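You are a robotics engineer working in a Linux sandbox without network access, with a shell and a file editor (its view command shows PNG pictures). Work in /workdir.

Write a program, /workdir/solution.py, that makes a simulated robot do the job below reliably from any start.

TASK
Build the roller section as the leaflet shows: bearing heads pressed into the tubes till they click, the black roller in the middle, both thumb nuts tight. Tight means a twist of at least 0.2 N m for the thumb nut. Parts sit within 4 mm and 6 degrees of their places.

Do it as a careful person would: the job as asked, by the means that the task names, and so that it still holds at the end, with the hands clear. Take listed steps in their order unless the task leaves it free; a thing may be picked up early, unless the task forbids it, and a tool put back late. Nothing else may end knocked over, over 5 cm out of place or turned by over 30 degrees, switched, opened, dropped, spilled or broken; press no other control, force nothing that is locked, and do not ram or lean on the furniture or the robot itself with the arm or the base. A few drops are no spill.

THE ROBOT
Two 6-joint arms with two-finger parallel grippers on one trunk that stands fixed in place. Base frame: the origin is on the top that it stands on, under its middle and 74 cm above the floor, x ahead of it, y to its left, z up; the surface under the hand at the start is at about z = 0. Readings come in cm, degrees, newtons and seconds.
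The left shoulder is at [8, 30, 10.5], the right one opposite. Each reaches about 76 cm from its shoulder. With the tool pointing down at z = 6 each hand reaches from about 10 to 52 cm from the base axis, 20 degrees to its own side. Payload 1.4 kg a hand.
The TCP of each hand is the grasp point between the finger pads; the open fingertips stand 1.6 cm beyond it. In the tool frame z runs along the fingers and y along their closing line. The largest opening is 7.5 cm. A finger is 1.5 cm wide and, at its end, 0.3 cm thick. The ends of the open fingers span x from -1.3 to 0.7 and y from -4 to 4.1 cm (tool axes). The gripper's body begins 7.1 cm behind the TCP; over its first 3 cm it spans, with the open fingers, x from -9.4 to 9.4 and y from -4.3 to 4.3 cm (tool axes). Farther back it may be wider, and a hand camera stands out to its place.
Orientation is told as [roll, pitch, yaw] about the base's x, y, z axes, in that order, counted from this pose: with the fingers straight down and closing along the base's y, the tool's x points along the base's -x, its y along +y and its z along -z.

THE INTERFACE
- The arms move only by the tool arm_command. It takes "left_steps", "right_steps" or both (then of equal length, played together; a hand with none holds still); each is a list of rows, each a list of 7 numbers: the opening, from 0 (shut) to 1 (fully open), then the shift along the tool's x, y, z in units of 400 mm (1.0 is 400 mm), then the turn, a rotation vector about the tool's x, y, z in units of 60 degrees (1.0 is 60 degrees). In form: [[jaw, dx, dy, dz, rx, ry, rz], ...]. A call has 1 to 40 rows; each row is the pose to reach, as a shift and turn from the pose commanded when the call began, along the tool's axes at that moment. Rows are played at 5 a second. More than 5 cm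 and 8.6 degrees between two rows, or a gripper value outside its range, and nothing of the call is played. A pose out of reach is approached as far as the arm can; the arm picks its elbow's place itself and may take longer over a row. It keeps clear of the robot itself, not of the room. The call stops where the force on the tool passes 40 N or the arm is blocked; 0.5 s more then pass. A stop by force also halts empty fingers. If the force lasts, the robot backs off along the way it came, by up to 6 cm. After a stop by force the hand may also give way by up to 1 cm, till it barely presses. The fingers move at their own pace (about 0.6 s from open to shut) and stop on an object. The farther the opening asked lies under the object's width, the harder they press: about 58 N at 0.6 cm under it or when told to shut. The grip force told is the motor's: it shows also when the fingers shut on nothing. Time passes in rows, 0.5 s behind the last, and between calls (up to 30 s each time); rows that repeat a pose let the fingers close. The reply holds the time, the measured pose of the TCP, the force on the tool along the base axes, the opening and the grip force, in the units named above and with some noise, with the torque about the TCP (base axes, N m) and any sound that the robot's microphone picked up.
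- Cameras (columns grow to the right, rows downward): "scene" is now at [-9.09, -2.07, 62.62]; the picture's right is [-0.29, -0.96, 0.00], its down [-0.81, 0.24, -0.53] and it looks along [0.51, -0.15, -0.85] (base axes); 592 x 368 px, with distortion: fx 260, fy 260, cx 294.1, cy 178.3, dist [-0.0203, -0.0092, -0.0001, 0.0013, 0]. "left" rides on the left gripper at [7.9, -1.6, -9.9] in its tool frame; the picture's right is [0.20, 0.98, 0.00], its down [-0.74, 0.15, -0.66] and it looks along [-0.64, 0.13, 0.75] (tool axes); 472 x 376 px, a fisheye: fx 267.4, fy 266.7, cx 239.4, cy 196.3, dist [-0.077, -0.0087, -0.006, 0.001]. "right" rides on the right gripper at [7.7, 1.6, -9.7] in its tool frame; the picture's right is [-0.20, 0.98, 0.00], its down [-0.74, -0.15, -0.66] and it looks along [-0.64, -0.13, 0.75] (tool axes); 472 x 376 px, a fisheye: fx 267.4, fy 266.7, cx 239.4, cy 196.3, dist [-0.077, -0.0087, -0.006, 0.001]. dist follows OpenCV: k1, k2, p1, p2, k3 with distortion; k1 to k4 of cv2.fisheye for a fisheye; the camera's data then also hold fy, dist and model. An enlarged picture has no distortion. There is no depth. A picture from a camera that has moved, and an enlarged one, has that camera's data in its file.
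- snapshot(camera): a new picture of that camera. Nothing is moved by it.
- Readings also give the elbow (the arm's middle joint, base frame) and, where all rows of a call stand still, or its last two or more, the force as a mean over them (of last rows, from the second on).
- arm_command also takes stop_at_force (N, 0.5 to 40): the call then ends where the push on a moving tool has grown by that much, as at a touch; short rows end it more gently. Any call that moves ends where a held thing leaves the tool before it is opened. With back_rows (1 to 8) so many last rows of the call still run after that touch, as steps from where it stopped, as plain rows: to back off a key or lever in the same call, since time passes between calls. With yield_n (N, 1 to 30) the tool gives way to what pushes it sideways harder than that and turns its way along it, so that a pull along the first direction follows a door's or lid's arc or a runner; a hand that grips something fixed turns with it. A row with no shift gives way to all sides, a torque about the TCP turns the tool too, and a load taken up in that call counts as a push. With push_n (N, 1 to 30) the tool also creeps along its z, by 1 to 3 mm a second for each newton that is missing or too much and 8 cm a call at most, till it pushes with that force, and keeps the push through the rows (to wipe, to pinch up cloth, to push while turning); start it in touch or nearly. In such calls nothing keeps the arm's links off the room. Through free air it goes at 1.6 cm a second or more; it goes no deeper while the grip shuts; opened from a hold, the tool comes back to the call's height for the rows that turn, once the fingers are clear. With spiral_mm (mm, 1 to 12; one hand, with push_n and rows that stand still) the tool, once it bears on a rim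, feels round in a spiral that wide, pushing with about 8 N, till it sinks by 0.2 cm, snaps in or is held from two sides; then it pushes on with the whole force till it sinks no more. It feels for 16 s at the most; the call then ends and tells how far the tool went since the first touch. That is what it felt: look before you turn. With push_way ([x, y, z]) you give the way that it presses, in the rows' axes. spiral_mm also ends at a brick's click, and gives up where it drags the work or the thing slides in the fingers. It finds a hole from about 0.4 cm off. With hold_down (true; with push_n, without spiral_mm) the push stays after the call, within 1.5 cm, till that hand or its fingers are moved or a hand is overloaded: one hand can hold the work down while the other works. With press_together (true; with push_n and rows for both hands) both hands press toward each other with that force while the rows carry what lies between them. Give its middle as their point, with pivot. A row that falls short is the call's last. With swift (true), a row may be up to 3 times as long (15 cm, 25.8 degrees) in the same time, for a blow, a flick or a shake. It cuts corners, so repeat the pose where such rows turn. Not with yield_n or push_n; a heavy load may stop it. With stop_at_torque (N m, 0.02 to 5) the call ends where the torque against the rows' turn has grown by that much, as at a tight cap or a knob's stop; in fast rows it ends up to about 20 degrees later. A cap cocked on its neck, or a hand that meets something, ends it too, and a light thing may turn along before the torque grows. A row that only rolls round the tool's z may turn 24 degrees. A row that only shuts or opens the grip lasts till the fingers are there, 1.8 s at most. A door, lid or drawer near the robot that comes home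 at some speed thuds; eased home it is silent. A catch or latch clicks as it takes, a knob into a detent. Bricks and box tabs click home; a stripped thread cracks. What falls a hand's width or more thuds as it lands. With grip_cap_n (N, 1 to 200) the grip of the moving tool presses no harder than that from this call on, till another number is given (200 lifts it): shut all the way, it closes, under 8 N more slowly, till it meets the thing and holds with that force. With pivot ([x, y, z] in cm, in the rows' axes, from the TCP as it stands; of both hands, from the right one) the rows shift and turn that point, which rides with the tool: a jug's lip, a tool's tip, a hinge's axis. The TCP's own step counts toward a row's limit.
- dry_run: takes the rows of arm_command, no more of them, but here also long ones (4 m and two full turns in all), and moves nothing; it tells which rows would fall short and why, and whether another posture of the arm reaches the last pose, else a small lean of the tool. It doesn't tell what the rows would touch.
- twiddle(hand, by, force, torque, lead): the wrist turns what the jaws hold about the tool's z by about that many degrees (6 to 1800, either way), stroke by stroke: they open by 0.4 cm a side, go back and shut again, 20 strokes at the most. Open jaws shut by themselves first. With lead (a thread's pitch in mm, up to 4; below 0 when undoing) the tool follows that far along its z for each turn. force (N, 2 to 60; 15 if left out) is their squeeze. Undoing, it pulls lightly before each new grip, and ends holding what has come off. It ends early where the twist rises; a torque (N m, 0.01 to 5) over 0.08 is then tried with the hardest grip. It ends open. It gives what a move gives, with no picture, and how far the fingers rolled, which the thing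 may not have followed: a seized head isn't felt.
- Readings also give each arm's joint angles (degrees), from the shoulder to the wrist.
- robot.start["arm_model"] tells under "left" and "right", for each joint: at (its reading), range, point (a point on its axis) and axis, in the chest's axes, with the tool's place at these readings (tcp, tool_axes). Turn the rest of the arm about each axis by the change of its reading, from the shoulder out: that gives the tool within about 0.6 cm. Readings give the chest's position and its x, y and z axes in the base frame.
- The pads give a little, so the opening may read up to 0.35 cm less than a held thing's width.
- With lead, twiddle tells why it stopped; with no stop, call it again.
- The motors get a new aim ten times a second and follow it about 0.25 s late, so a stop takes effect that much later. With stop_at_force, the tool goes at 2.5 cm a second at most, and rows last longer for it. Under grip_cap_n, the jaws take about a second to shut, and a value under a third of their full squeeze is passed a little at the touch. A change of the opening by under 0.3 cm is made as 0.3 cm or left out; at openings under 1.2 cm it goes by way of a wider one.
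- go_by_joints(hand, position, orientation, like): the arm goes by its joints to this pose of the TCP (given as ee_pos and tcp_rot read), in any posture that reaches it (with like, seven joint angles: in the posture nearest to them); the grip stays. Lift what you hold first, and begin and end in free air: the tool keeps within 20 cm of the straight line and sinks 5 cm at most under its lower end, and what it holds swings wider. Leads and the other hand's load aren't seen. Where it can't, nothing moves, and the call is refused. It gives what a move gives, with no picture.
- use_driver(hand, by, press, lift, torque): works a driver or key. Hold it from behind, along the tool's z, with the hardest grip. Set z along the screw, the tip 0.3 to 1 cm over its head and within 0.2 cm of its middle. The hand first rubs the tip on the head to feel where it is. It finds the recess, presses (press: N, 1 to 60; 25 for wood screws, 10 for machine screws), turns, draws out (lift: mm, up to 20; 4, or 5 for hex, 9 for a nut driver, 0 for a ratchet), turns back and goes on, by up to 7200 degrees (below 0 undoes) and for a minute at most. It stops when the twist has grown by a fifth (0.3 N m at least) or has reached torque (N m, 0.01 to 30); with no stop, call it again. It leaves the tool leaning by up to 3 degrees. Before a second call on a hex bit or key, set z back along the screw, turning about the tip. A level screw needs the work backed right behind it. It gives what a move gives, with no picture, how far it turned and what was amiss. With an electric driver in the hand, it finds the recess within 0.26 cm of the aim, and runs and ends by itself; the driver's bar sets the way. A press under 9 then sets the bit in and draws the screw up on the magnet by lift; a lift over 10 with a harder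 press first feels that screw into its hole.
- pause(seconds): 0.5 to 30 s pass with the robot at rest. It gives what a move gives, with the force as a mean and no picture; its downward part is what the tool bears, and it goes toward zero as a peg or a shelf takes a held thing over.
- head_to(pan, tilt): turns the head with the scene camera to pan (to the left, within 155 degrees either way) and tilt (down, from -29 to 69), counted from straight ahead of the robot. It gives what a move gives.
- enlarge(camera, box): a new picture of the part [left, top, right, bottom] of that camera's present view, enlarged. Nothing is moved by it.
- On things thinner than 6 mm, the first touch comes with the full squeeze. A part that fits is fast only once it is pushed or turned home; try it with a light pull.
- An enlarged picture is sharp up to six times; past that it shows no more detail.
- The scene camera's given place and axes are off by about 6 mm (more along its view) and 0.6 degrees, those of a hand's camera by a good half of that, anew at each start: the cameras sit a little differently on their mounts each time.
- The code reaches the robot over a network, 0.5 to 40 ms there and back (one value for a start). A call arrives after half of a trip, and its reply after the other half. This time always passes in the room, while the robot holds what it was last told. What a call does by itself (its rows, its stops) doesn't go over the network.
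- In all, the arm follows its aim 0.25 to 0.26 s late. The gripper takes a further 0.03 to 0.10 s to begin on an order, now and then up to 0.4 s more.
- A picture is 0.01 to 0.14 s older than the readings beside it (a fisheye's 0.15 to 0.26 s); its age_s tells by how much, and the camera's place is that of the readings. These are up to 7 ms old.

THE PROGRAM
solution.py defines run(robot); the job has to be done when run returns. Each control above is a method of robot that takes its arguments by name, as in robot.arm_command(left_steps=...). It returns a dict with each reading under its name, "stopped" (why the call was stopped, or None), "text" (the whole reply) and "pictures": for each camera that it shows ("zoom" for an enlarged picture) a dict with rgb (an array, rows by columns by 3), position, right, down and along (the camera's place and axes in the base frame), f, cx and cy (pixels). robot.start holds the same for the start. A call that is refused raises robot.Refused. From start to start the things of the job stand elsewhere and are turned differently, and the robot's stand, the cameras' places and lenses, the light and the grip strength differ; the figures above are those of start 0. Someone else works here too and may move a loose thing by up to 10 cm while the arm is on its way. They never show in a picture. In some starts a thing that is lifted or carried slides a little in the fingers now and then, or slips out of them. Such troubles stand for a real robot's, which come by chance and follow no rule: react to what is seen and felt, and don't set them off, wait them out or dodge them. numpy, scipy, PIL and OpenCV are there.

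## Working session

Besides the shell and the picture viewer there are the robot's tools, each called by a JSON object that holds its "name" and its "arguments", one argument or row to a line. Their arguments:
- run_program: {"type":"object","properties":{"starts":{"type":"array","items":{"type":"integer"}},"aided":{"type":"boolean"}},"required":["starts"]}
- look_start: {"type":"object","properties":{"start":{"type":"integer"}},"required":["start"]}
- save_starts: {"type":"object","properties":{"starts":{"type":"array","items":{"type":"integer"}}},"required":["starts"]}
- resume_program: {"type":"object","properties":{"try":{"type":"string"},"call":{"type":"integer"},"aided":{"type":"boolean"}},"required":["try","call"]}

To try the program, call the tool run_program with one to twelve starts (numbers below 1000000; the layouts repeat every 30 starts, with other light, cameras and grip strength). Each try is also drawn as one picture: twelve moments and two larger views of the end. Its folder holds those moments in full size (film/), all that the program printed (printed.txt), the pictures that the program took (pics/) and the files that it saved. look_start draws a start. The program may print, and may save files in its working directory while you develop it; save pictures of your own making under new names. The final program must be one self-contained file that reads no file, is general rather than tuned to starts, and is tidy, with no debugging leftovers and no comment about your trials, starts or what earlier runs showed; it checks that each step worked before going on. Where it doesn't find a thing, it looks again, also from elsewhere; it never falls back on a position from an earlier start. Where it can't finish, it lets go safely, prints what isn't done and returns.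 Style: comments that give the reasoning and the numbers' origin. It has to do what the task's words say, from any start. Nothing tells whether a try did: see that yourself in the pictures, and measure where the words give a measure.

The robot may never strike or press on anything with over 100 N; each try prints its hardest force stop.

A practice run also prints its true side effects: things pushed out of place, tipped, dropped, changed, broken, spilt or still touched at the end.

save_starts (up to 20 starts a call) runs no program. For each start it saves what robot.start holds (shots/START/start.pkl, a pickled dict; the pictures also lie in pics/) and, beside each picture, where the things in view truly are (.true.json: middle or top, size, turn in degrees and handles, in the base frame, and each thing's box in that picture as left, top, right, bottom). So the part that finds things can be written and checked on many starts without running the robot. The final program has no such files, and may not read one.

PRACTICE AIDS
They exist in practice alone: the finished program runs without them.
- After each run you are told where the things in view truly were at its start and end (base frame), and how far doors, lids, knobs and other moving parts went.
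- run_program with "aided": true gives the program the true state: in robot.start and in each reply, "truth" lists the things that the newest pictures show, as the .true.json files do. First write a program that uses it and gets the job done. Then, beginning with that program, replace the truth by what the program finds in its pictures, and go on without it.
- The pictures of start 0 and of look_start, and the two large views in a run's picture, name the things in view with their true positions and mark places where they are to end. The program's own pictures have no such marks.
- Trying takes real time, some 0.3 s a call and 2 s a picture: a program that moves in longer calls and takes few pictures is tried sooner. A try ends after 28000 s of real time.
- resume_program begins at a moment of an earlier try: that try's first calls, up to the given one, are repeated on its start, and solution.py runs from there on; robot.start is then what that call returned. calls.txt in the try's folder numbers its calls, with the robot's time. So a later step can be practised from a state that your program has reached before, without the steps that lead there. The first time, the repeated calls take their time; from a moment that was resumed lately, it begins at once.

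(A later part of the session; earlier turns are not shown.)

```bash
cd /workdir; cat src/p5_*.py src/p5b*.py src/p6*.py
```

```text
# ---------------------------------------------------------------- finding things in the survey

class Thing:
    def __init__(self, shape, T):
        self.shape, self.T = shape, T

    @property
    def kind(self):
        return KINDS.get(self.shape)

    @property
    def name(self):
        return self.kind.name if self.kind else 'frame'

    def distance(self, points):
        return self.shape.distance(carry(inverse(self.T), points))

    def bounds(self):
        middle, half = self.middle(), np.abs(self.T[:3, :3]) @ (self.shape.high - self.shape.low) / 2
        return middle - half, middle + half

    def skin(self):
        return carry(self.T, self.shape.skin)

    def sunk(self, other):
        """Whether it lies deeper in another thing than an error of sight explains."""
        return other.distance(self.skin()).min() < -.7

    def middle(self):
        return carry(self.T, self.shape.middle[None])[0]


GRID_STEP = .25
GRID = np.stack(np.meshgrid(np.arange(-10, 70, GRID_STEP), np.arange(-85, 70, GRID_STEP), indexing='ij'), -1)
TOP_AREA = np.array([(2, -68), (57, 52)])      # the part of the top that is searched


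def attitudes(tilts, step, turn=360, rolls=(0,)):
    """Orientations in which a thing may lie: its z axis tilted and turned about the vertical, in degrees."""
    return [spin(Z, yaw * DEG) @ spin(Y, tilt * DEG) @ spin(Z, roll * DEG) for tilt in tilts for roll in rolls
            for yaw in (np.arange(0, turn, step) if tilt % 180 else [0])]


def resting(shape, attitude, place, floor):
    """The pose with the shape's middle over a place and its lowest point on a floor."""
    points = carry(attitude, np.vstack([shape.points, shape.skin]))
    middle = carry(attitude, shape.middle[None])[0]
    return shifted(attitude, np.r_[place[:2] - middle[:2], floor - points[:, 2].min()])


def match_map(view, shape, ways, floor, known):
    """For each orientation and each place of the grid, how well the shape's edges and colours match there.

    The picture is first laid onto the level plane through the shape's middle. In that plane the shape looks
    the same all over a block of 14 cm, so one template serves a whole block.
    """
    eye, level = view.T[:3, 3], floor + Thing(shape, resting(shape, ways[0], 0 * Z, 0)).middle()[2]
    pixels = view.project(pose(level * Z), np.dstack([GRID, 0 * GRID[..., 0]]))
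    blur = view.lens.focal[0] / (1.25 * eye[2]) * (.13 + .008 * shape.size)
    maps = np.float32(1 / (1 + (view.sample(view.to_edge, pixels, slice(None)) / blur) ** 2))
    colour = view.sample(view.colours[next(filter(None, shape.tints))], pixels) & view.lens.covers(pixels)
    spots = np.argwhere(colour)
    colour[tuple(spots.T)] = view.shows(pose(level * Z), np.c_[GRID[colour], np.zeros(len(spots))], known, near=True)
    side = int(14 / GRID_STEP)
    windows = np.lib.stride_tricks.sliding_window_view(np.concatenate([maps, colour[None]], dtype=np.float32), (side, side), (1, 2))
    scores = np.zeros((len(ways),) + colour.shape, np.float16)
    first, last = ((TOP_AREA - GRID[0, 0]) / GRID_STEP).astype(int)
    for i in range(first[0], last[0], side):
        for j in range(first[1], last[1], side):
            if colour[i - 4:i + side + 4, j - 4:j + side + 4].sum() < 30:
                continue
            place = GRID[i + side // 2, j + side // 2]
            for k, way in enumerate(ways):
                T = resting(shape, way, place, floor)
                points, normals = view.edges(shape, T, hidden=True)
                patch = view.patches(shape, T, hidden=True)[0]
                for points, layers, weight in ((points, view.bins(normals), 1), (patch, [view.BINS] * len(patch), .5)):
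                    pick = np.linspace(0, len(points) - 1, min(len(points), int(64 * weight))).astype(int)
                    rays = carry(T, points[pick]) - eye
                    cells = ((eye + rays * (level - eye[2]) / rays[:, 2:])[:, :2] - place) / GRID_STEP + (i, j)
                    cells = np.clip(np.rint(cells).astype(int), 0, np.array(windows.shape[1:3]) - 1)
                    found = windows[np.array(layers, int)[pick], cells[:, 0], cells[:, 1]]
                    scores[k, i:i + side, j:j + side] += weight * found.sum(0) / max(len(pick), 1)
    return scores


def find(view, shape, ways, count, known, cov, floor=BOARD_TOP / 2):
    """Up to `count` things of a shape in the view, best first, leaving out what is known already."""
    scores = match_map(view, shape, ways, floor, known)
    best = np.float32(scores.max(0))
    peaks = np.argwhere((best >= cv2.dilate(best, np.ones((7, 7)))) & (best > .5))
    things = []
    for i, j in peaks[np.argsort(-best[tuple(peaks.T)])][:2 * count + 5]:
        near, tried = scores[:, i - 2:i + 3, j - 2:j + 3].max((1, 2)), []
        for k in np.argsort(-near):
            if len(tried) < 4 and near[k] > near.max() - .2 and all(norm(gap(ways[k], way)) > 10 * DEG for way in tried):
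                tried.append(ways[k])
                sight = fit(view, shape, resting(shape, ways[k], GRID[i, j], floor), cov, known)
                thing = Thing(shape, sight.T)
                shown = sight.count / len(view.edges(shape, sight.T, hidden=True)[0])
                thing.score, thing.cov = sight.score * shown ** .2, sight.cov
                if not any(thing.sunk(other) for other in known if BOARD not in (shape, other.shape)):
                    things.append(thing)
    found = []
    for thing in sorted(things, key=lambda thing: -thing.score):
        # What fills the same part of the picture as a better match is the same thing.
        if view.shows(np.eye(4), 2 * thing.skin() - view.T[:3, 3], found).mean() > .5:
            found.append(thing)
    return found[:count]


def level(view, flats, things):
    """Correct the camera's pose, given to 0.6 cm and 0.6 degrees, so that the flat things stand on the top."""
    def residuals(step):
        out = [step / np.repeat([.6, .6 * DEG], 3)]
        for thing in flats:
            T = nudged(view.T, step) @ inverse(view.T) @ thing.T
            root = np.linalg.cholesky((thing.cov + spread(.05, .2))[2:5, 2:5])
            out.append(np.linalg.solve(root, [T[2, 3], -T[1, 2], T[0, 2]]))
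        return np.concatenate(out)

    camera = nudged(view.T, least_squares(residuals, np.zeros(6), loss='soft_l1').x)
    for thing in things:
        thing.T = camera @ inverse(view.T) @ thing.T
    for thing in flats:
        T = thing.T
        place = camera[:3, 3] + (T[:3, 3] - camera[:3, 3]) * camera[2, 3] / (camera[2, 3] - T[2, 3])
        thing.T = pose(place, np.arctan2(T[1, 0], T[0, 0]) * Z)
    view.T = camera


def set_down(thing, eye, supports):
    """A picture tells a distance poorly: move the thing along the line of sight, up to 1.5 cm, till it rests."""
    ray = unit(thing.middle() - eye)
    points = carry(thing.T, np.vstack([thing.shape.points, thing.shape.skin]))
    shifts = np.arange(-1.5, 1.5, .05)
    moved = points + np.multiply.outer(shifts, ray)[:, None]
    free = np.min([moved[..., 2]] + [support.distance(moved) for support in supports], (0, 2)) > 0
    touches = shifts[:-1][free[:-1] & ~free[1:]]
    if len(touches):
        thing.T = shifted(thing.T, min(touches, key=abs) * ray)


# ---------------------------------------------------------------- the loose parts and how to hold them

class Grasps:
    """Tool poses in a thing's frame, with the thing's width there and how poor a hold each gives."""

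    def __init__(self, poses, widths, costs):
        self.poses, self.widths, self.costs = np.array(poses), np.array(widths), np.array(costs)

    def only(self, keep):
        return Grasps(self.poses[keep], self.widths[keep], self.costs[keep])


def grasps_on(shape, seats, tilts):
    """Grasps across the z axis at seats (z, width, roll, cost), where no other step of the shape is in the way.

    Tilt 0 comes from +z; a positive tilt lowers the camera's side. Depth draws the seat toward the fingertips.
    """
    rows = []
    for z, width, roll, cost in seats:
        finger = FINGER + (0, width / 2 + .03, 0, 0)
        balls = np.vstack([finger, finger * (1, -1, 1, 1), PALM + (0, 0, 0, .5)])
        for tilt in tilts:
            poses = spin(Z, roll * DEG) @ pose(z * Z, (180 - tilt) * DEG * Y) @ pose(np.outer((0, -.35, -.7, -1), Z))
            free = (shape.distance(carry(poses @ pose(.25 * Z), balls[:, :3])) > balls[:, 3]).all(1)
            rows += [(poses[i], width, cost + .25 * i) for i in np.flatnonzero(free)[:1 if width > 4.8 else 3]]
    return Grasps(*zip(*rows))


class Kind:
    """A sort of loose part: its weight, the ways it may lie, its turns onto itself about z, and its grasps."""

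    def __init__(self, name, shape, weight, ways, seats, tilts, turn_step=15):
        self.name, self.weight, self.ways = name, weight, ways
        self.turns = spin(Z, np.arange(0, 360, turn_step) * DEG)
        self.grasps = grasps_on(shape, seats, tilts)
        self.doubt = spread((.7, .7, .6), 3 if shape.size > 10 else 11)     # of a match in the survey


ALL_ROUND = np.arange(-170, 181, 10)
ACROSS = ALL_ROUND[np.abs(np.abs(ALL_ROUND) - 90) <= 40]
FLIPS = spin(X, np.array([0, np.pi]))
HEAD_WEIGHT = .3
KINDS = {
    HEAD: Kind('bearing head', HEAD, HEAD_WEIGHT, attitudes((0, 35, 77, 132, 180), 30),
               [(1.75, 2 * AXLE_RADIUS, 0, 0), (FLANGE / 2, 5, 0, 1), (-.8, 4.48, 0, 1)], ALL_ROUND),
    NUT: Kind('thumb nut', NUT, .1, attitudes(range(0, 181, 30), 30), [(1.25, 2 * NUT_RADIUS, 0, 0)], ALL_ROUND),
    GUIDE: Kind('side guide', GUIDE, 1., attitudes((90,), 3, 180, (0, 90)),
                [(z, width, roll, (z / 5) ** 2) for z in (-6, -3.75, -2, 0, 2, 3.75, 6)
                 for width, roll in ((1.8, 0), (2.4, 90))], ACROSS, 180)}
for name, shapes, weight in (('steel tube', STEEL, 2.9), ('black tube', BLACK, 1.5)):
    for heads, shape in enumerate(shapes):
        KINDS[shape] = Kind(name, shape, weight + heads * HEAD_WEIGHT, attitudes((90, 0), 5, 360 if heads == 1 else 180),
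                            [(z, 2 * TUBE_RADIUS, 0, (z / 3.5) ** 2) for z in np.arange(-4.5, 5, 1.5)], ACROSS)


# ---------------------------------------------------------------- driving an arm

# Each joint acts as a spring toward its aim; the force readings give the stiffness (N m per radian).
STIFFNESS = np.array([80, 80, 80, 10, 10, 10])
# How far a joint comes to rest behind its aim, unloaded and per N m that it bears, and how much that scatters.
FRICTION, LOAD_FRICTION = np.array([[.35, .1, .45, .45, .55, .6], [0, .27, .12, .5, .7, 0]]) * DEG
SCATTER = .13 * DEG
# How far a link trails its motor, and how far it sags per N m.
PLAY, SAG = np.array([[.17, .03, .01, .04, .06, .06], [0, .08, 0, .45, .55, 0]]) * DEG
HAND_WEIGHT, HAND_MIDDLE = 10, (-4.4, 0, -10)
# What is unknown about an arm, as standard deviations: the joints' zeros, the foot's place and tilt, and the
# camera's place and turn on its mount.
ARM_DOUBT = np.r_[np.array([.7, .7, .6, 3.5, 2, 3.5]) * DEG, 1.4, .6, .5, np.array([.3, 1.1, .01]) * DEG,
                  .35, .35, .7, np.full(3, .3 * DEG)]
JOINT_SETS = (np.arange(64)[:, None] >> np.arange(6)) % 2


class Cloud:
    """Balls as an obstacle."""

    def __init__(self, balls):
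        self.balls = balls

    def bounds(self):
        return (self.balls[:, :3] - self.balls[:, 3:]).min(0), (self.balls[:, :3] + self.balls[:, 3:]).max(0)

    def distance(self, points):
        return (cdist(points, self.balls[:, :3]) - self.balls[:, 3]).min(1)


class Arm:
    """One arm, driven by its true joint angles: its errors, friction and load are allowed for here."""

    def __init__(self, cell, hand):
        self.cell, self.hand = cell, hand
        self.side = 1 if hand == 'left' else -1
        self.read = Chain(cell.reply, hand)
        self.lens = Lens(cell.reply['pictures'][hand])
        self.set_errors(0 * ARM_DOUBT)
        self.motors = self.aim = self.read.backward(Chain.tool_reading(cell.reply, hand))
        self.aim_sure = False
        self.way = np.zeros(6)          # the side of its play on which each motor stands, -1 to 1
        self.trim = np.zeros(6)         # the part of the load that is not accounted for, as an angle
        self.opening = OPEN
        self.calibrated = False
        self.busy = False               # holding something for the other hand to work on
        self.held, self.held_width, self.grip = None, 0, np.eye(4)

    def set_errors(self, errors):
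        self.errors, self.true = errors, copy.copy(self.read)
        self.true.foot = nudged(self.read.foot, errors[6:12])
        self.true.mount = self.read.mount @ pose(errors[12:15], errors[15:])
        self.true.limits = self.read.limits + errors[:6, None]

    def sense(self):
        motors = self.read.backward(Chain.tool_reading(self.cell.reply, self.hand))
        self.motors, self.way = motors, np.clip(self.way + (motors - self.motors) / PLAY, -1, 1)
        if self.held:
            self.held.T = self.tool() @ self.grip

    def load(self, q):
        """Joint torques that bear what the hand holds."""
        if self.held is None:
            return 0 * q
        return self.true.torques(q, carry(self.grip, self.held.shape.middle[None])[0], self.held.kind.weight * Z)

    def burden(self, q):
        """Joint torques that bear the hand with its load; the robot itself allows for the hand alone."""
        return self.true.torques(q, HAND_MIDDLE, HAND_WEIGHT * Z) + self.load(q)

    def bend(self, q, way):
        """True joint angles less read ones."""
        return self.errors[:6] - way * PLAY - SAG * self.burden(q)

    def q(self):
        return self.motors + self.bend(self.motors + self.errors[:6], self.way)

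    def tool(self):
        return self.true.forward(self.q())

    def camera(self):
        return self.tool() @ self.true.mount

    def width(self):
        return self.cell.reply[self.hand + '_grip_width']

    def balls(self):
        return self.true.balls(self.q(), self.width())

    def friction(self, q):
        return FRICTION + LOAD_FRICTION * np.abs(self.burden(q))

    def aims(self, path, force, point=0 * Z):
        """The aims under which the arm follows a finely sampled path, and the joints' ways along it.

        On the way, a point of the tool frame is to exert a force.
        """
        ways = [self.way]
        for step in np.diff(path, axis=0):
            ways.append(np.clip(ways[-1] + step / (.06 * DEG), -1, 1))
        ways = np.array(ways)
        pull = ways * self.friction(path) + self.trim + (self.load(path) + self.true.torques(path, point, force)) / STIFFNESS
        return path - self.bend(path, ways) + pull, ways

    def within_limits(self, aims):
        return np.clip(aims, *(self.read.limits + (.3 * DEG, -.3 * DEG)).T)

    def command(self, aims, swift=False):
        """Play one row for each aim; returns why the arm stopped early, if it did."""
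        aims = self.within_limits(aims)
        for part in np.split(aims, range(40, len(aims), 40)):
            steps = inverse(self.read.forward(self.aim)) @ self.read.forward(part)
            rows = np.c_[np.full(len(part), self.opening / OPEN), steps[:, :3, 3] / 40, rotvec(steps[:, :3, :3]) / (60 * DEG)]
            reply = self.cell.call('arm_command', swift=swift, **{self.hand + '_steps': rows.tolist()})
            self.aim = part[-1]
            stop = reply['stopped'] or ('fell short' if 'as far as the arm can' in reply['text'] else None)
            if stop:
                self.recover_aim()
                return stop
        return None

    def recover_aim(self):
        """After a call that went its own way: the force read is the joints' pull toward their aims."""
        reply = self.cell.call('pause', seconds=.6)
        force = reply.get(self.hand + '_mean force', reply[self.hand + '_contact_force'])
        pull = self.read.torques(self.motors, 0 * Z, np.array(force), np.array(reply[self.hand + '_moment']))
        self.aim, self.aim_sure = self.motors - pull / STIFFNESS, False

    def renew_aim(self):
        """Make the aim exactly known again, by the one call that takes an absolute pose. Only in free air."""
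        aim = self.within_limits(self.aim)
        T = self.read.forward(aim)
        like = np.insert((aim * self.read.signs + STRETCHED) / DEG, 2, 0)
        turn = Rotation.from_matrix(T[:3, :3] * (-1, 1, -1)).as_euler('xyz', degrees=True)
        try:
            self.cell.call('go_by_joints', hand=self.hand, position=T[:3, 3].tolist(), orientation=turn.tolist(),
                           like=like.tolist())
            self.aim, self.aim_sure = aim, True
        except self.cell.robot.Refused:
            pass        # the estimate serves till the next chance

    def drive(self, aims, pace=1.):
        """Go through aims, easing in and out; pace 1 is 4.5 cm or 8 degrees a row."""
        aims = refined(np.vstack([self.aim, aims]))
        steps = gap(*(self.read.forward(part) for part in (aims[1:], aims[:-1])))
        effort = np.r_[0, np.cumsum(np.maximum(norm(steps[:, :3]) / 4.5, norm(steps[:, 3:]) / (8 * DEG)) + 1e-9)]
        count = int(np.ceil(effort[-1] / pace + 1.3))
        speeds = np.minimum(np.minimum(np.arange(1, count + 1) * .5, np.arange(count, 0, -1) * .37), 1)
        marks = np.r_[np.cumsum(speeds) / speeds.sum(), 1] * effort[-1]
        stop = self.command(np.stack([np.interp(marks, effort, column) for column in aims.T], 1), swift=pace > 1)
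        if stop:
            raise Setback(f'the {self.hand} arm stopped: {stop}')

    def follow(self, path, pace=1., force=0 * Z):
        """Go through true joint angles."""
        aims, ways = self.aims(refined(path), force)
        self.drive(aims, pace)
        self.way = np.where(np.abs(path - path[-1]).max(0) > 2 * DEG, ways[-1], self.way)
        self.sense()

    def line(self, goal, start=None):
        """True joint angles along the straight line to a tool pose."""
        start = self.tool() if start is None else start
        step = gap(goal, start)
        count = int(max(norm(step[:3]) / .5, norm(step[3:]) / (2 * DEG))) + 2
        return self.true.backward(nudged(start, np.outer(np.linspace(0, 1, count), step)))

    def slide(self, goal, pace=.3):
        path = self.line(goal)
        if self.true.slack(path).min() < -DEG:
            raise Setback(f'the {self.hand} arm does not reach')
        self.follow(path, pace)

    def draw_off(self, by, pace=.2):
        """Shift the hand straight, as far of the way as the arm reaches."""
        path = self.line(shifted(self.tool(), by))
        path = path[np.logical_and.accumulate(self.true.slack(path) > -DEG)]
        if len(path) > 1:
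            self.follow(path, pace)

    def settle(self, goal, points=np.zeros((1, 3)), within=.07, tries=6, upright=.4):
        """Bring some points of the tool frame to where the goal has them; returns the miss in cm.

        Each joint that moves adds its scatter, so as few as serve are moved. The others' aims are put in the
        middle of their friction, where they stay still. Height counts by the factor `upright`.
        """
        def miss(q):
            T = self.true.forward(q)
            apart = (carry(goal, points) - carry(T, points)) * (1, 1, upright) / np.sqrt(len(points))
            return np.r_[apart.ravel(), 3.5 * gap(goal, T)[3:]]

        urge = np.zeros(6)
        for attempt in range(tries + 1):
            q, before = self.q(), self.motors
            error = miss(q)
            note('   settle', norm(error), gap(goal, self.tool())[:3])
            if norm(error) < within or attempt == tries or not norm(error) < 4:
                return norm(error)
            effects = -slopes(miss, q) * JOINT_SETS[1:, None]
            steps = np.linalg.solve(np.swapaxes(effects, 1, 2) @ effects + np.eye(6), (error @ effects)[..., None])
            left = ((error - (effects @ steps)[..., 0]) ** 2).sum(1) + .6 * SCATTER ** 2 * (effects ** 2).sum((1, 2))
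            step = steps[left.argmin(), :, 0]
            way = np.sign(step)
            urge = np.where(urge * way > 0, urge, 0)
            step += np.abs(way) * (way - self.way) * PLAY
            pull = way * self.friction(q) + self.load(q) / STIFFNESS
            aim = before + step + pull + self.trim + urge - way * SCATTER
            stop = self.command(np.array([aim, aim]))
            if stop:
                raise Setback(f'the {self.hand} arm stopped: {stop}')
            moved = way * (self.motors - before) > .08 * DEG
            self.trim += moved * .4 * (aim - self.motors - pull - self.trim)
            urge = np.where(moved, urge / 2, urge + way * .17 * DEG)

    def jaws(self, opening):
        self.opening = float(np.clip(opening, 0, OPEN))
        self.command(np.array([self.aim] * 2))

    def relax(self):
        """Stop pushing, so that the hand stays where it is when its fingers open."""
        self.trim = 0 * self.trim
        self.drive(self.motors[None], .5)

    def push(self, force, point=0 * Z):
        """Aim so that a point of the tool frame exerts a force where it is; returns why the arm stopped, if it did."""
        aim = self.aims(self.q()[None], force, point)[0][0]
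        return self.command(self.aim + np.outer((.35, .7, 1, 1), aim - self.aim))

    def room(self, q, obstacles, width=None, held=None, grip=None, far=3., top=True):
        """For each posture, the least distance from the arm and what it carries to the obstacles and the top."""
        if not len(q):
            return np.zeros(0)
        balls = self.true.balls(q, self.width() if width is None else width)[:, :-3]    # the shoulder stays put
        foot = self.true.foot[:3, 3]
        hand = balls[:, :len(self.true.hand_balls(0))]
        balls[:, 2 * len(FINGER):, 3] += .4         # all but the fingers is known less well
        if held is not None:
            skin = carry(self.true.forward(q) @ grip, held.skin[::1 + len(held.skin) // 150])
            load = np.dstack([skin, np.full(skin.shape[:2], .1)])
            balls, hand = np.hstack([balls, load]), np.hstack([hand, load])
        room = np.full(len(q), float(far))
        if top:
            own = carry(self.true.frames(q)[1], np.outer((-6, 0, 6, 12, 18), Z))      # its own foot and upper arm
            own[:, 0] = foot + 3 * Z
            to_own = norm(hand[:, ::3, None, :3] - own[:, None]) - hand[:, ::3, None, 3] - 5.5
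            room = np.min([room, (balls[..., 2] - balls[..., 3]).min(1), to_own.min((1, 2))], 0)
        for obstacle in obstacles:
            low, high = obstacle.bounds()
            reach = balls[..., 3:] + far
            rows, columns = np.nonzero(((balls[..., :3] > low - reach) & (balls[..., :3] < high + reach)).all(-1))
            if len(rows):
                np.minimum.at(room, rows, obstacle.distance(balls[rows, columns, :3]) - balls[rows, columns, 3])
        return room

    def route(self, goal, margin=2.):
        """A path to a posture that keeps a margin, or near its ends as much as they leave.

        Random postures are joined into a road map; only the legs of the shortest way are tested.
        """
        obstacles = self.cell.obstacles(self)
        load = (self.held.shape, self.grip) if self.held else (None, None)

        def room(q):
            return self.room(q, obstacles, None, *load, far=margin + .1)

        nodes = ends = np.array([self.q(), goal])
        tools, allowed = self.true.forward(ends), room(ends) - .25

        def clear(q):
            away = norm(self.true.forward(q)[:, None, :3, 3] - tools[:, :3, 3])
            return room(q) > np.minimum((allowed + .07 * margin * np.maximum(away - 1, 0)).min(1), margin)

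        def passable(a, b):
            fine = refined(nodes[[a, b]], 1.5 * DEG)
            return all(clear(part).all() for part in (fine[3::6], fine) if len(part))

        tested = {}
        for scatter in (.1, .2, .3, .45, .6, .8, 1.1):
            # Detours lift the hand more often than not: the shoulder and elbow turn back.
            noise = RANDOM.normal(size=(40, 6)) * (.4, .4, .4, .7, .6, .6) + (0, -.4, -.3, 0, 0, 0)
            vias = ends[0] + RANDOM.beta(.3, .3, (40, 1)) * (ends[1] - ends[0]) + scatter * noise
            lifted = self.true.backward(shifted(tools, 30 * scatter * Z))
            vias = np.clip(np.vstack([vias, lifted[np.isfinite(lifted).all(1)]]), *(self.true.limits + (5 * DEG, -5 * DEG)).T)
            nodes = np.vstack([nodes, vias[clear(vias)]])
            costs = cdist(nodes, nodes) + .05
            for leg, free in tested.items():
                costs[leg] = costs[leg[::-1]] = costs[leg] if free else np.inf
            for _ in range(40):
                before, stops = dijkstra(costs, indices=1, return_predecessors=True)[1], [0]
                while before[stops[-1]] >= 0:
                    stops.append(before[stops[-1]])
                if stops[-1] != 1:
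                    break
                for leg in zip(stops, stops[1:]):
                    if leg not in tested:
                        tested[leg] = passable(*leg)
                    if not tested[leg]:
                        costs[leg] = costs[leg[::-1]] = np.inf
                        break
                else:
                    return nodes[stops]
        if margin < 1:
            raise Setback(f'no free way for the {self.hand} arm')
        return self.route(goal, .6 * margin)

    def travel(self, goal, margin=2.):
        if not self.aim_sure:
            self.renew_aim()
        self.trim = 0 * self.trim
        self.follow(self.route(goal, margin), .7 if self.held else 1.)

    def park(self):
        """Swing out sideways, clear of the scene camera's view; a loaded hand stays over the top."""
        goal = np.array([(10 if self.held else 105) * self.side, 15, -5, 62, 0, 0]) * DEG
        if norm(self.q() - goal) > 10 * DEG:
            self.travel(goal, 3.)


def refined(path, step=.5 * DEG):
    """A path through joint angles with further points, so that no joint moves more than a step between two."""
    legs = [np.linspace(a, b, int(np.abs(b - a).max() / step) + 2)[1:] for a, b in zip(path, path[1:])]
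    return np.vstack([path[:1], *legs])
```

```bash
cd /workdir; cat src/p7*.py
```

```text
# ---------------------------------------------------------------- the work place

SURE = .9      # a match of the right thing scores 1 to 1.4, a chance one seldom reaches this
FLAT_DOUBT = spread(.8, (.7, .7, 2))
# What a survey looks for, large and telling things first: the ways each may lie, a match's doubt, and the floor.
SOUGHT = {BLOCK: ([pose()], spread((.7, .7, .1), .3), BOARD_TOP),
          **{shape: (KINDS[shape].ways, KINDS[shape].doubt, BOARD_TOP / 2)
             for shape in (*BLACK[::-1], *STEEL[::-1], GUIDE, HEAD, NUT)},
          BOARD: (attitudes((0,), 1, rolls=range(0, 180, 3)), FLAT_DOUBT, 0)}
LOOKOUTS = [(x, y, 0) for x in (38, 20) for y in (25, -35, -5, 45, -55)]


def blocks(*boxes):
    return Thing(Shape([box(*ranges) for ranges in boxes], pitch=9), pose())


class Cell:
    """The robot, its calibration and what it knows of the things before it."""

    def __init__(self, robot):
        self.robot, self.reply = robot, robot.start
        self.left, self.right = self.arms = [Arm(self, hand) for hand in ('left', 'right')]
        self.frame, self.things, self.cradles, self.decoys = None, [], [], []
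        self.missing = [BLOCK, BLACK[0]] + 2 * [STEEL[0], GUIDE, NUT, BOARD] + 6 * [HEAD]
        self.fixtures = [Thing(Shape([rod(4.5, (0, 60))], pitch=9), pose())]      # the camera's mast
        self.fixtures += [Thing(Shape([box((-4, 4), (-10.5, 10.5), (0, .8))], pitch=9), arm.read.foot)
                          for arm in self.arms]
        # Till the top has been seen, all of it counts as full, and its far side as walled off.
        self.leaflet = blocks(((52, 70), (-60, 60), (0, 30)))
        self.clutter, self.bare = [blocks(((15, 56), (-60, 60), (0, 7)))], np.zeros((0, 4))
        self.scene, self.scene_lens = None, None
        self.moved, self.heard = False, ''

    def call(self, name, **arguments):
        reply = getattr(self.robot, name)(**arguments)
        self.heard += reply.get('heard') or ''
        if 'left_ee_pos' in reply:
            self.reply, self.moved = reply, name != 'pause'
            for arm in self.arms:
                arm.sense()
        return reply

    def other(self, arm):
        return self.right if arm is self.left else self.left

    def holder(self, thing):
        return next((arm for arm in self.arms if arm.held is thing), None)

    def all_of(self, *shapes):
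        return [thing for thing in self.things if thing.shape in shapes]

    def surroundings(self, *but):
        return [thing for thing in self.things + self.fixtures + self.clutter + [self.leaflet] if thing not in but]

    def body(self, arm):
        return [Cloud(part) for part in np.split(arm.balls(), [2 * len(FINGER), len(arm.true.hand_balls(0))])]

    def obstacles(self, arm, *but):
        return self.surroundings(arm.held, *but) + self.body(self.other(arm))

    def balls(self):
        return np.vstack([arm.balls() for arm in self.arms])

    def travel(self, arm, q, margin=2.):
        """Go to a posture; the other arm, unless it is at work, first makes way if it is near."""
        other = self.other(arm)
        if not other.busy and arm.room(q[None], self.body(other), far=12, top=False)[0] < 10:
            other.park()
        arm.travel(q, margin)

    # Pictures.

    def look(self, arm, box=None):
        """A view by the hand's camera, enlarged if a box is given."""
        if self.moved:
            self.call('pause', seconds=.5)      # a picture is up to 0.26 s old, and the arm 0.25 s late
        if box is None:
            picture = self.call('snapshot', camera=arm.hand)['pictures'][arm.hand]
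        else:
            picture = self.call('enlarge', camera=arm.hand, box=[int(c) for c in box])['pictures']['zoom']
        return View(picture, arm.camera(), self.balls())

    def close_up(self, arm, points, margin=1.3):
        """A view of some points by the hand's camera, enlarged as far as they allow."""
        local = carry(inverse(arm.camera()), points)
        pixels = arm.lens.pixels(local)
        pixels = pixels[arm.lens.covers(pixels)]
        if not len(pixels):
            return self.look(arm)
        half = (pixels.max(0) - pixels.min(0)) / 2 + margin * arm.lens.focal / norm(local).mean()
        half = np.maximum(half, max(half.max() * .6, 35))
        corners = np.clip((pixels.max(0) + pixels.min(0)) / 2 + np.outer((-1, 1), half), 0, arm.lens.size)
        return self.look(arm, None if half.max() > 150 else corners.ravel())

    def survey(self):
        """The whole top, four times enlarged, with both arms out of the way."""
        if self.scene is None:
            self.call('head_to', pan=0, tilt=55)
            picture = self.call('snapshot', camera='scene')['pictures']['scene']
            self.scene, self.scene_lens = camera_pose(picture), Lens(picture)
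        for arm in sorted(self.arms, key=lambda arm: -arm.tool()[2, 3]):
            arm.park()
        corners = np.array([(x, y, z) for x in (14, 52) for y in (-60, 48) for z in (0, 6)])
        pixels = self.scene_lens.pixels(carry(inverse(self.scene), corners))
        left, top = (pixels.min(0) + pixels.max(0)) / 2 - (2 * 142, 88)
        tiles = [self.call('enlarge', camera='scene', box=[u, v, u + 146, v + 92])['pictures']['zoom']
                 for u in range(int(np.clip(left, 0, 20)), 450, 142) for v in (int(top), int(top) + 88)]
        return View(stitched(tiles), self.scene, self.balls())

    def vantages(self, arm, points, distances, slant, share=1.):
        """Postures in which the hand's camera shows a share of some points, at most `slant` off the vertical."""
        low, high = (arm.true.limits + (8 * DEG, -8 * DEG)).T
        q = RANDOM.uniform(np.maximum(low, np.array([-90, -20, -60, -70, -60, -110]) * DEG),
                           np.minimum(high, np.array([90, 70, 70, 110, 60, 110]) * DEG), (100000, 6))
        eyes = arm.true.forward(q) @ arm.true.mount
        toward = eyes[:, :3, 3] - points.mean(0)
        keep = (norm(toward) > distances[0]) & (norm(toward) < distances[1]) & (angle(toward, Z) < slant)
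        local = carry(inverse(eyes[keep]), points)
        pixels = arm.lens.pixels(local)
        # The hand fills the picture's lower part.
        q = q[keep][(arm.lens.covers(pixels) & (local[..., 2] > 5) & (pixels[..., 1] < 225)).mean(1) >= share][:400]
        return q[arm.room(q, self.surroundings(arm.held), far=5) > 4]

    # Keeping track of things.

    def sight(self, view, thing, cov):
        """A thing's pose in a view. Where it matches poorly near its known pose, a wider range is tried too."""
        others = [other for other in self.things if other is not thing]
        sight = fit(view, thing.shape, thing.T, cov, others)
        for wider, penalty in ((1, 0), (9, .07), (9, .07)):
            if sight.edges < .9:
                rival = fit(view, thing.shape, thing.T, wider * cov, others)
                sight = rival if rival.score - penalty > sight.score else sight
        note('  sight', thing.name, sight.edges, sight.colour, sight.count,
             gap(sight.T, thing.T)[:3], angle(sight.T[:3, 2], thing.T[:3, 2]) / DEG, true_error(thing, sight.T))
        return sight

    def stands(self, view, thing, within=.8):
        """Whether a view shows a thing where it is thought to be."""
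        sight = self.sight(view, thing, spread(.3, 1 if thing.shape.size > 10 else 4))
        ends = np.array([thing.shape.low, thing.shape.high]) * (Z if thing.kind else 1)
        return sight.score > SURE - .1 and norm(carry(sight.T, ends) - carry(thing.T, ends)).max() < within

    def lose(self, thing):
        self.things.remove(thing)
        self.missing.append(thing.shape)
        if thing.shape is BOARD:
            self.cradles = []

    def take_stock(self):
        """See in a survey whether all is where it is thought to be, and look for what is not."""
        view, first = self.survey(), self.frame is None
        if first or not self.stands(view, self.frame, .4):
            self.find_frame(view)
        if first:
            leaning = [spin(Z, yaw * DEG) @ spin(Y, LEAFLET_LEAN * DEG) for yaw in range(-15, 16, 2)]
            for foot in find(view, LEAFLET_FOOT, leaning, 1, self.things, spread((1, 1, .15), (.3, .5, 2)), 0):
                self.leaflet = Thing(LEAFLET, foot.T) if foot.score > SURE else self.leaflet
        for thing in list(self.things):
            if thing is not self.frame and not self.holder(thing) and not self.stands(view, thing):
                self.lose(thing)
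        found = self.find_missing(view, SOUGHT)
        if first:
            level(view, [self.frame] + self.all_of(BOARD), self.things + [self.leaflet])
            self.scene = view.T
        for thing in found:
            if thing.kind:
                set_down(thing, view.T[:3, 3], self.all_of(BOARD))
        self.map_top(view)
        # A tube that lies level on a board has not rolled off, so it lies in its cradle.
        self.cradles += [tube.T for tube in self.all_of(*STEEL, *BLACK)
                         if tube in found and abs(tube.T[2, 2]) < .1 and abs(tube.T[2, 3] - TUBE_RADIUS - BOARD_TOP) < .5
                         and all(norm(tube.T[:3, 3] - cradle[:3, 3]) > 4 for cradle in self.cradles)]

    def find_frame(self, view):
        """Its x axis is to point away from the left arm; once it holds parts, they tell its ends apart."""
        shape = self.frame.shape if self.frame else FRAME
        ways = attitudes((0,), 1, rolls=range(0, 180 if shape is FRAME else 360, 3))
        found = find(view, shape, ways, 1, [], spread((.8, .8, .05), (.1, .1, 2)) if self.frame else FLAT_DOUBT, FEET)
        if not found or found[0].score < SURE:
            raise Setback('the frame is not in sight')
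        if shape is FRAME and found[0].T[:3, 0] @ (1, -.3, 0) < 0:
            found[0].T = found[0].T @ spin(Z, np.pi)
        self.things = found + [thing for thing in self.things if thing is not self.frame]
        self.frame = found[0]
        note('frame', self.frame.score, self.frame.T[:3, 3], self.frame.T[:3, 0])

    def find_missing(self, view, shapes, least=SURE):
        """Search a view for the missing things of some shapes; returns those found."""
        found = []
        for shape in shapes:
            if shape in self.missing:
                ways, doubt, floor = SOUGHT[shape]
                decoys = [decoy for decoy in self.decoys if decoy.shape is shape]
                known = self.things + decoys + [self.leaflet] * (self.leaflet.shape is LEAFLET)
                for thing in find(view, shape, ways, self.missing.count(shape), known, doubt, floor):
                    note('found', thing.name, thing.score, thing.middle(), true_error(thing) if thing.kind else '')
                    if thing.score > least:
                        self.missing.remove(shape)
                        self.things.append(thing)
                        found.append(thing)
        return found

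    def look_around(self, shape, places):
        """Search for a missing part from above, with a hand's camera, at one place after the other."""
        for place in np.array(places, float):
            arm = min(self.arms, key=lambda arm: norm(place - arm.true.foot[:3, 3]) + 25 * bool(arm.held))
            patch = place + 9 * circle(8)
            postures = self.vantages(arm, patch, (24, 34), 40 * DEG)
            if len(postures):
                self.travel(arm, postures[norm(postures - arm.q()).argmin()])
                view = self.close_up(arm, patch, 4)
                for thing in self.find_missing(view, [shape]):
                    set_down(thing, view.T[:3, 3], self.all_of(BOARD))
                    return True
        return False

    def in_stock(self, *shapes):
        """The known parts of some shapes; if there are none, all of the top is searched."""
        for shape in shapes:
            if not self.all_of(*shapes) and shape in self.missing:
                self.take_stock()
                if not self.all_of(shape) and not self.look_around(shape, LOOKOUTS):
                    self.decoys = []        # one of them may have been the real thing after all
                    self.find_missing(self.survey(), [shape], SURE - .2)
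        if not self.all_of(*shapes):
            raise Setback(f'no {KINDS[shapes[0]].name} is in sight')
        return self.all_of(*shapes)

    def map_top(self, view):
        """Note where the top is bare, and fill what is neither bare nor known with balls, as low heaps."""
        points = np.dstack([GRID, 0 * GRID[..., 0]])[::2, ::2]
        pixels = view.project(pose(), points)
        bare = view.sample(view.colours['top'], pixels) & view.lens.covers(pixels)
        heaped = ~bare & (points[..., 0] > 12)
        heaped[heaped] = view.shows(pose(), points[heaped], self.things + [self.leaflet], near=True)
        room, height = (2 * GRID_STEP * cv2.distanceTransform(np.uint8(mask), cv2.DIST_L2, 5)
                        for mask in (cv2.medianBlur(np.uint8(bare), 3), heaped))
        self.bare = np.dstack([points, room])[::4, ::4].reshape(-1, 4)
        heaps = np.dstack([points, np.minimum(height - .5, 6)])[::3, ::3].reshape(-1, 4)
        kept = np.zeros((1, 4))
        for ball in heaps[np.argsort(-heaps[:, 3])][:np.sum(heaps[:, 3] > 1)]:
            if (norm(kept[:, :3] - ball[:3]) - .7 * kept[:, 3]).min() > 0:
                kept = np.vstack([kept, ball])
        self.clutter = [Cloud(kept[side]) for side in (kept[:, 1] > 0, kept[:, 1] <= 0) if side.any()]

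    # Calibration.

    def calibrate(self, arm, count=8):
        """Find an arm's errors from pictures that its camera takes of the frame, whose pose is known."""
        frame, records, doubt = self.frame, [], np.diag(ARM_DOUBT ** 2)

        def misplaced(errors, motors, way, seen):
            arm.set_errors(errors)
            q = motors + arm.bend(motors + errors[:6], way)
            return gap(arm.true.forward(q) @ arm.true.mount @ seen, frame.T)

        def residuals(errors):
            weights, *rest = map(np.array, zip(*records))
            return np.r_[errors / ARM_DOUBT, np.einsum('nij,nj->ni', weights, misplaced(errors, *rest)).ravel()]

        arm.set_errors(0 * ARM_DOUBT)
        for q in self.viewpoints(arm, count):
            arm.travel(q, 3.5)
            view, errors, motors = self.look(arm), arm.errors, arm.motors
            effect = slopes(lambda e: misplaced(e, motors, arm.way, inverse(view.T) @ frame.T), errors)
            cov = 1.5 * effect @ doubt @ effect.T + spread(.15, .3)
            others = [thing for thing in self.things if thing is not frame]
            sight = max((fit(view, FRAME, frame.T, cov, others) for _ in range(3)), key=lambda sight: sight.score)
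            sight = fit(view, FRAME, sight.T, spread(1, 3), others, search=False)
            note('cal', arm.hand, sight.edges, sight.count, gap(sight.T, frame.T))
            if sight.edges > .55:
                # Beyond the fit, the joints' play leaves about 0.04 cm and 0.1 degrees unexplained.
                weight = np.linalg.inv(np.linalg.cholesky(sight.cov + spread(.04, .1)))
                records.append((weight, motors, arm.way, inverse(view.T) @ sight.T))
                solved = least_squares(residuals, errors, loss='soft_l1', x_scale=ARM_DOUBT, max_nfev=12)
                errors, doubt = solved.x, np.linalg.inv(solved.jac.T @ solved.jac)
            arm.set_errors(errors)
        note('errors', arm.hand, errors / np.r_[[DEG] * 6, [1] * 3, [DEG] * 3, [1] * 3, [DEG] * 3], solved.fun[len(errors):].std())
        if len(records) < count - 2 or solved.fun[len(errors):].std() > 2:
            raise Setback(f'the {arm.hand} camera\'s pictures of the frame do not agree')
        if not self.stands(self.survey(), frame, .25):
            raise Setback('the frame was moved while it was looked at')
        arm.calibrated = True

    def viewpoints(self, arm, count):
        """Postures with the frame in clear view that together tell most about the arm's errors."""
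        corners = np.array([(x, y, WALL_TOP) for x in (-FRAME_END, -4, 4, FRAME_END) for y in (-WALL_OUT, WALL_OUT)])
        q = self.vantages(arm, carry(self.frame.T, corners), (18, 36), 58 * DEG, .75)
        if len(q) < count:
            raise Setback(f'the {arm.hand} camera cannot be brought to look at the frame')
        seen = inverse(arm.true.forward(q) @ arm.true.mount) @ self.frame.T

        def misplaced(errors):
            arm.set_errors(errors)
            return gap(arm.true.forward(q + arm.bend(q, 0)) @ arm.true.mount @ seen, self.frame.T)

        errors = arm.errors
        effects = slopes(misplaced, errors) * ARM_DOUBT / np.r_[[.06] * 3, [.15 * DEG] * 3][:, None]
        arm.set_errors(errors)
        known, chosen = np.eye(len(errors)), []
        for _ in range(count):
            gains = np.linalg.slogdet(known + np.swapaxes(effects, 1, 2) @ effects)[1]
            gains[chosen] = 0
            chosen.append(gains.argmax())
            known += effects[chosen[-1]].T @ effects[chosen[-1]]
        tour = [arm.q()]
        while chosen:
            chosen.sort(key=lambda i: -np.abs(q[i] - tour[-1]).max())
            tour.append(q[chosen.pop()])
        return tour[1:]
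```

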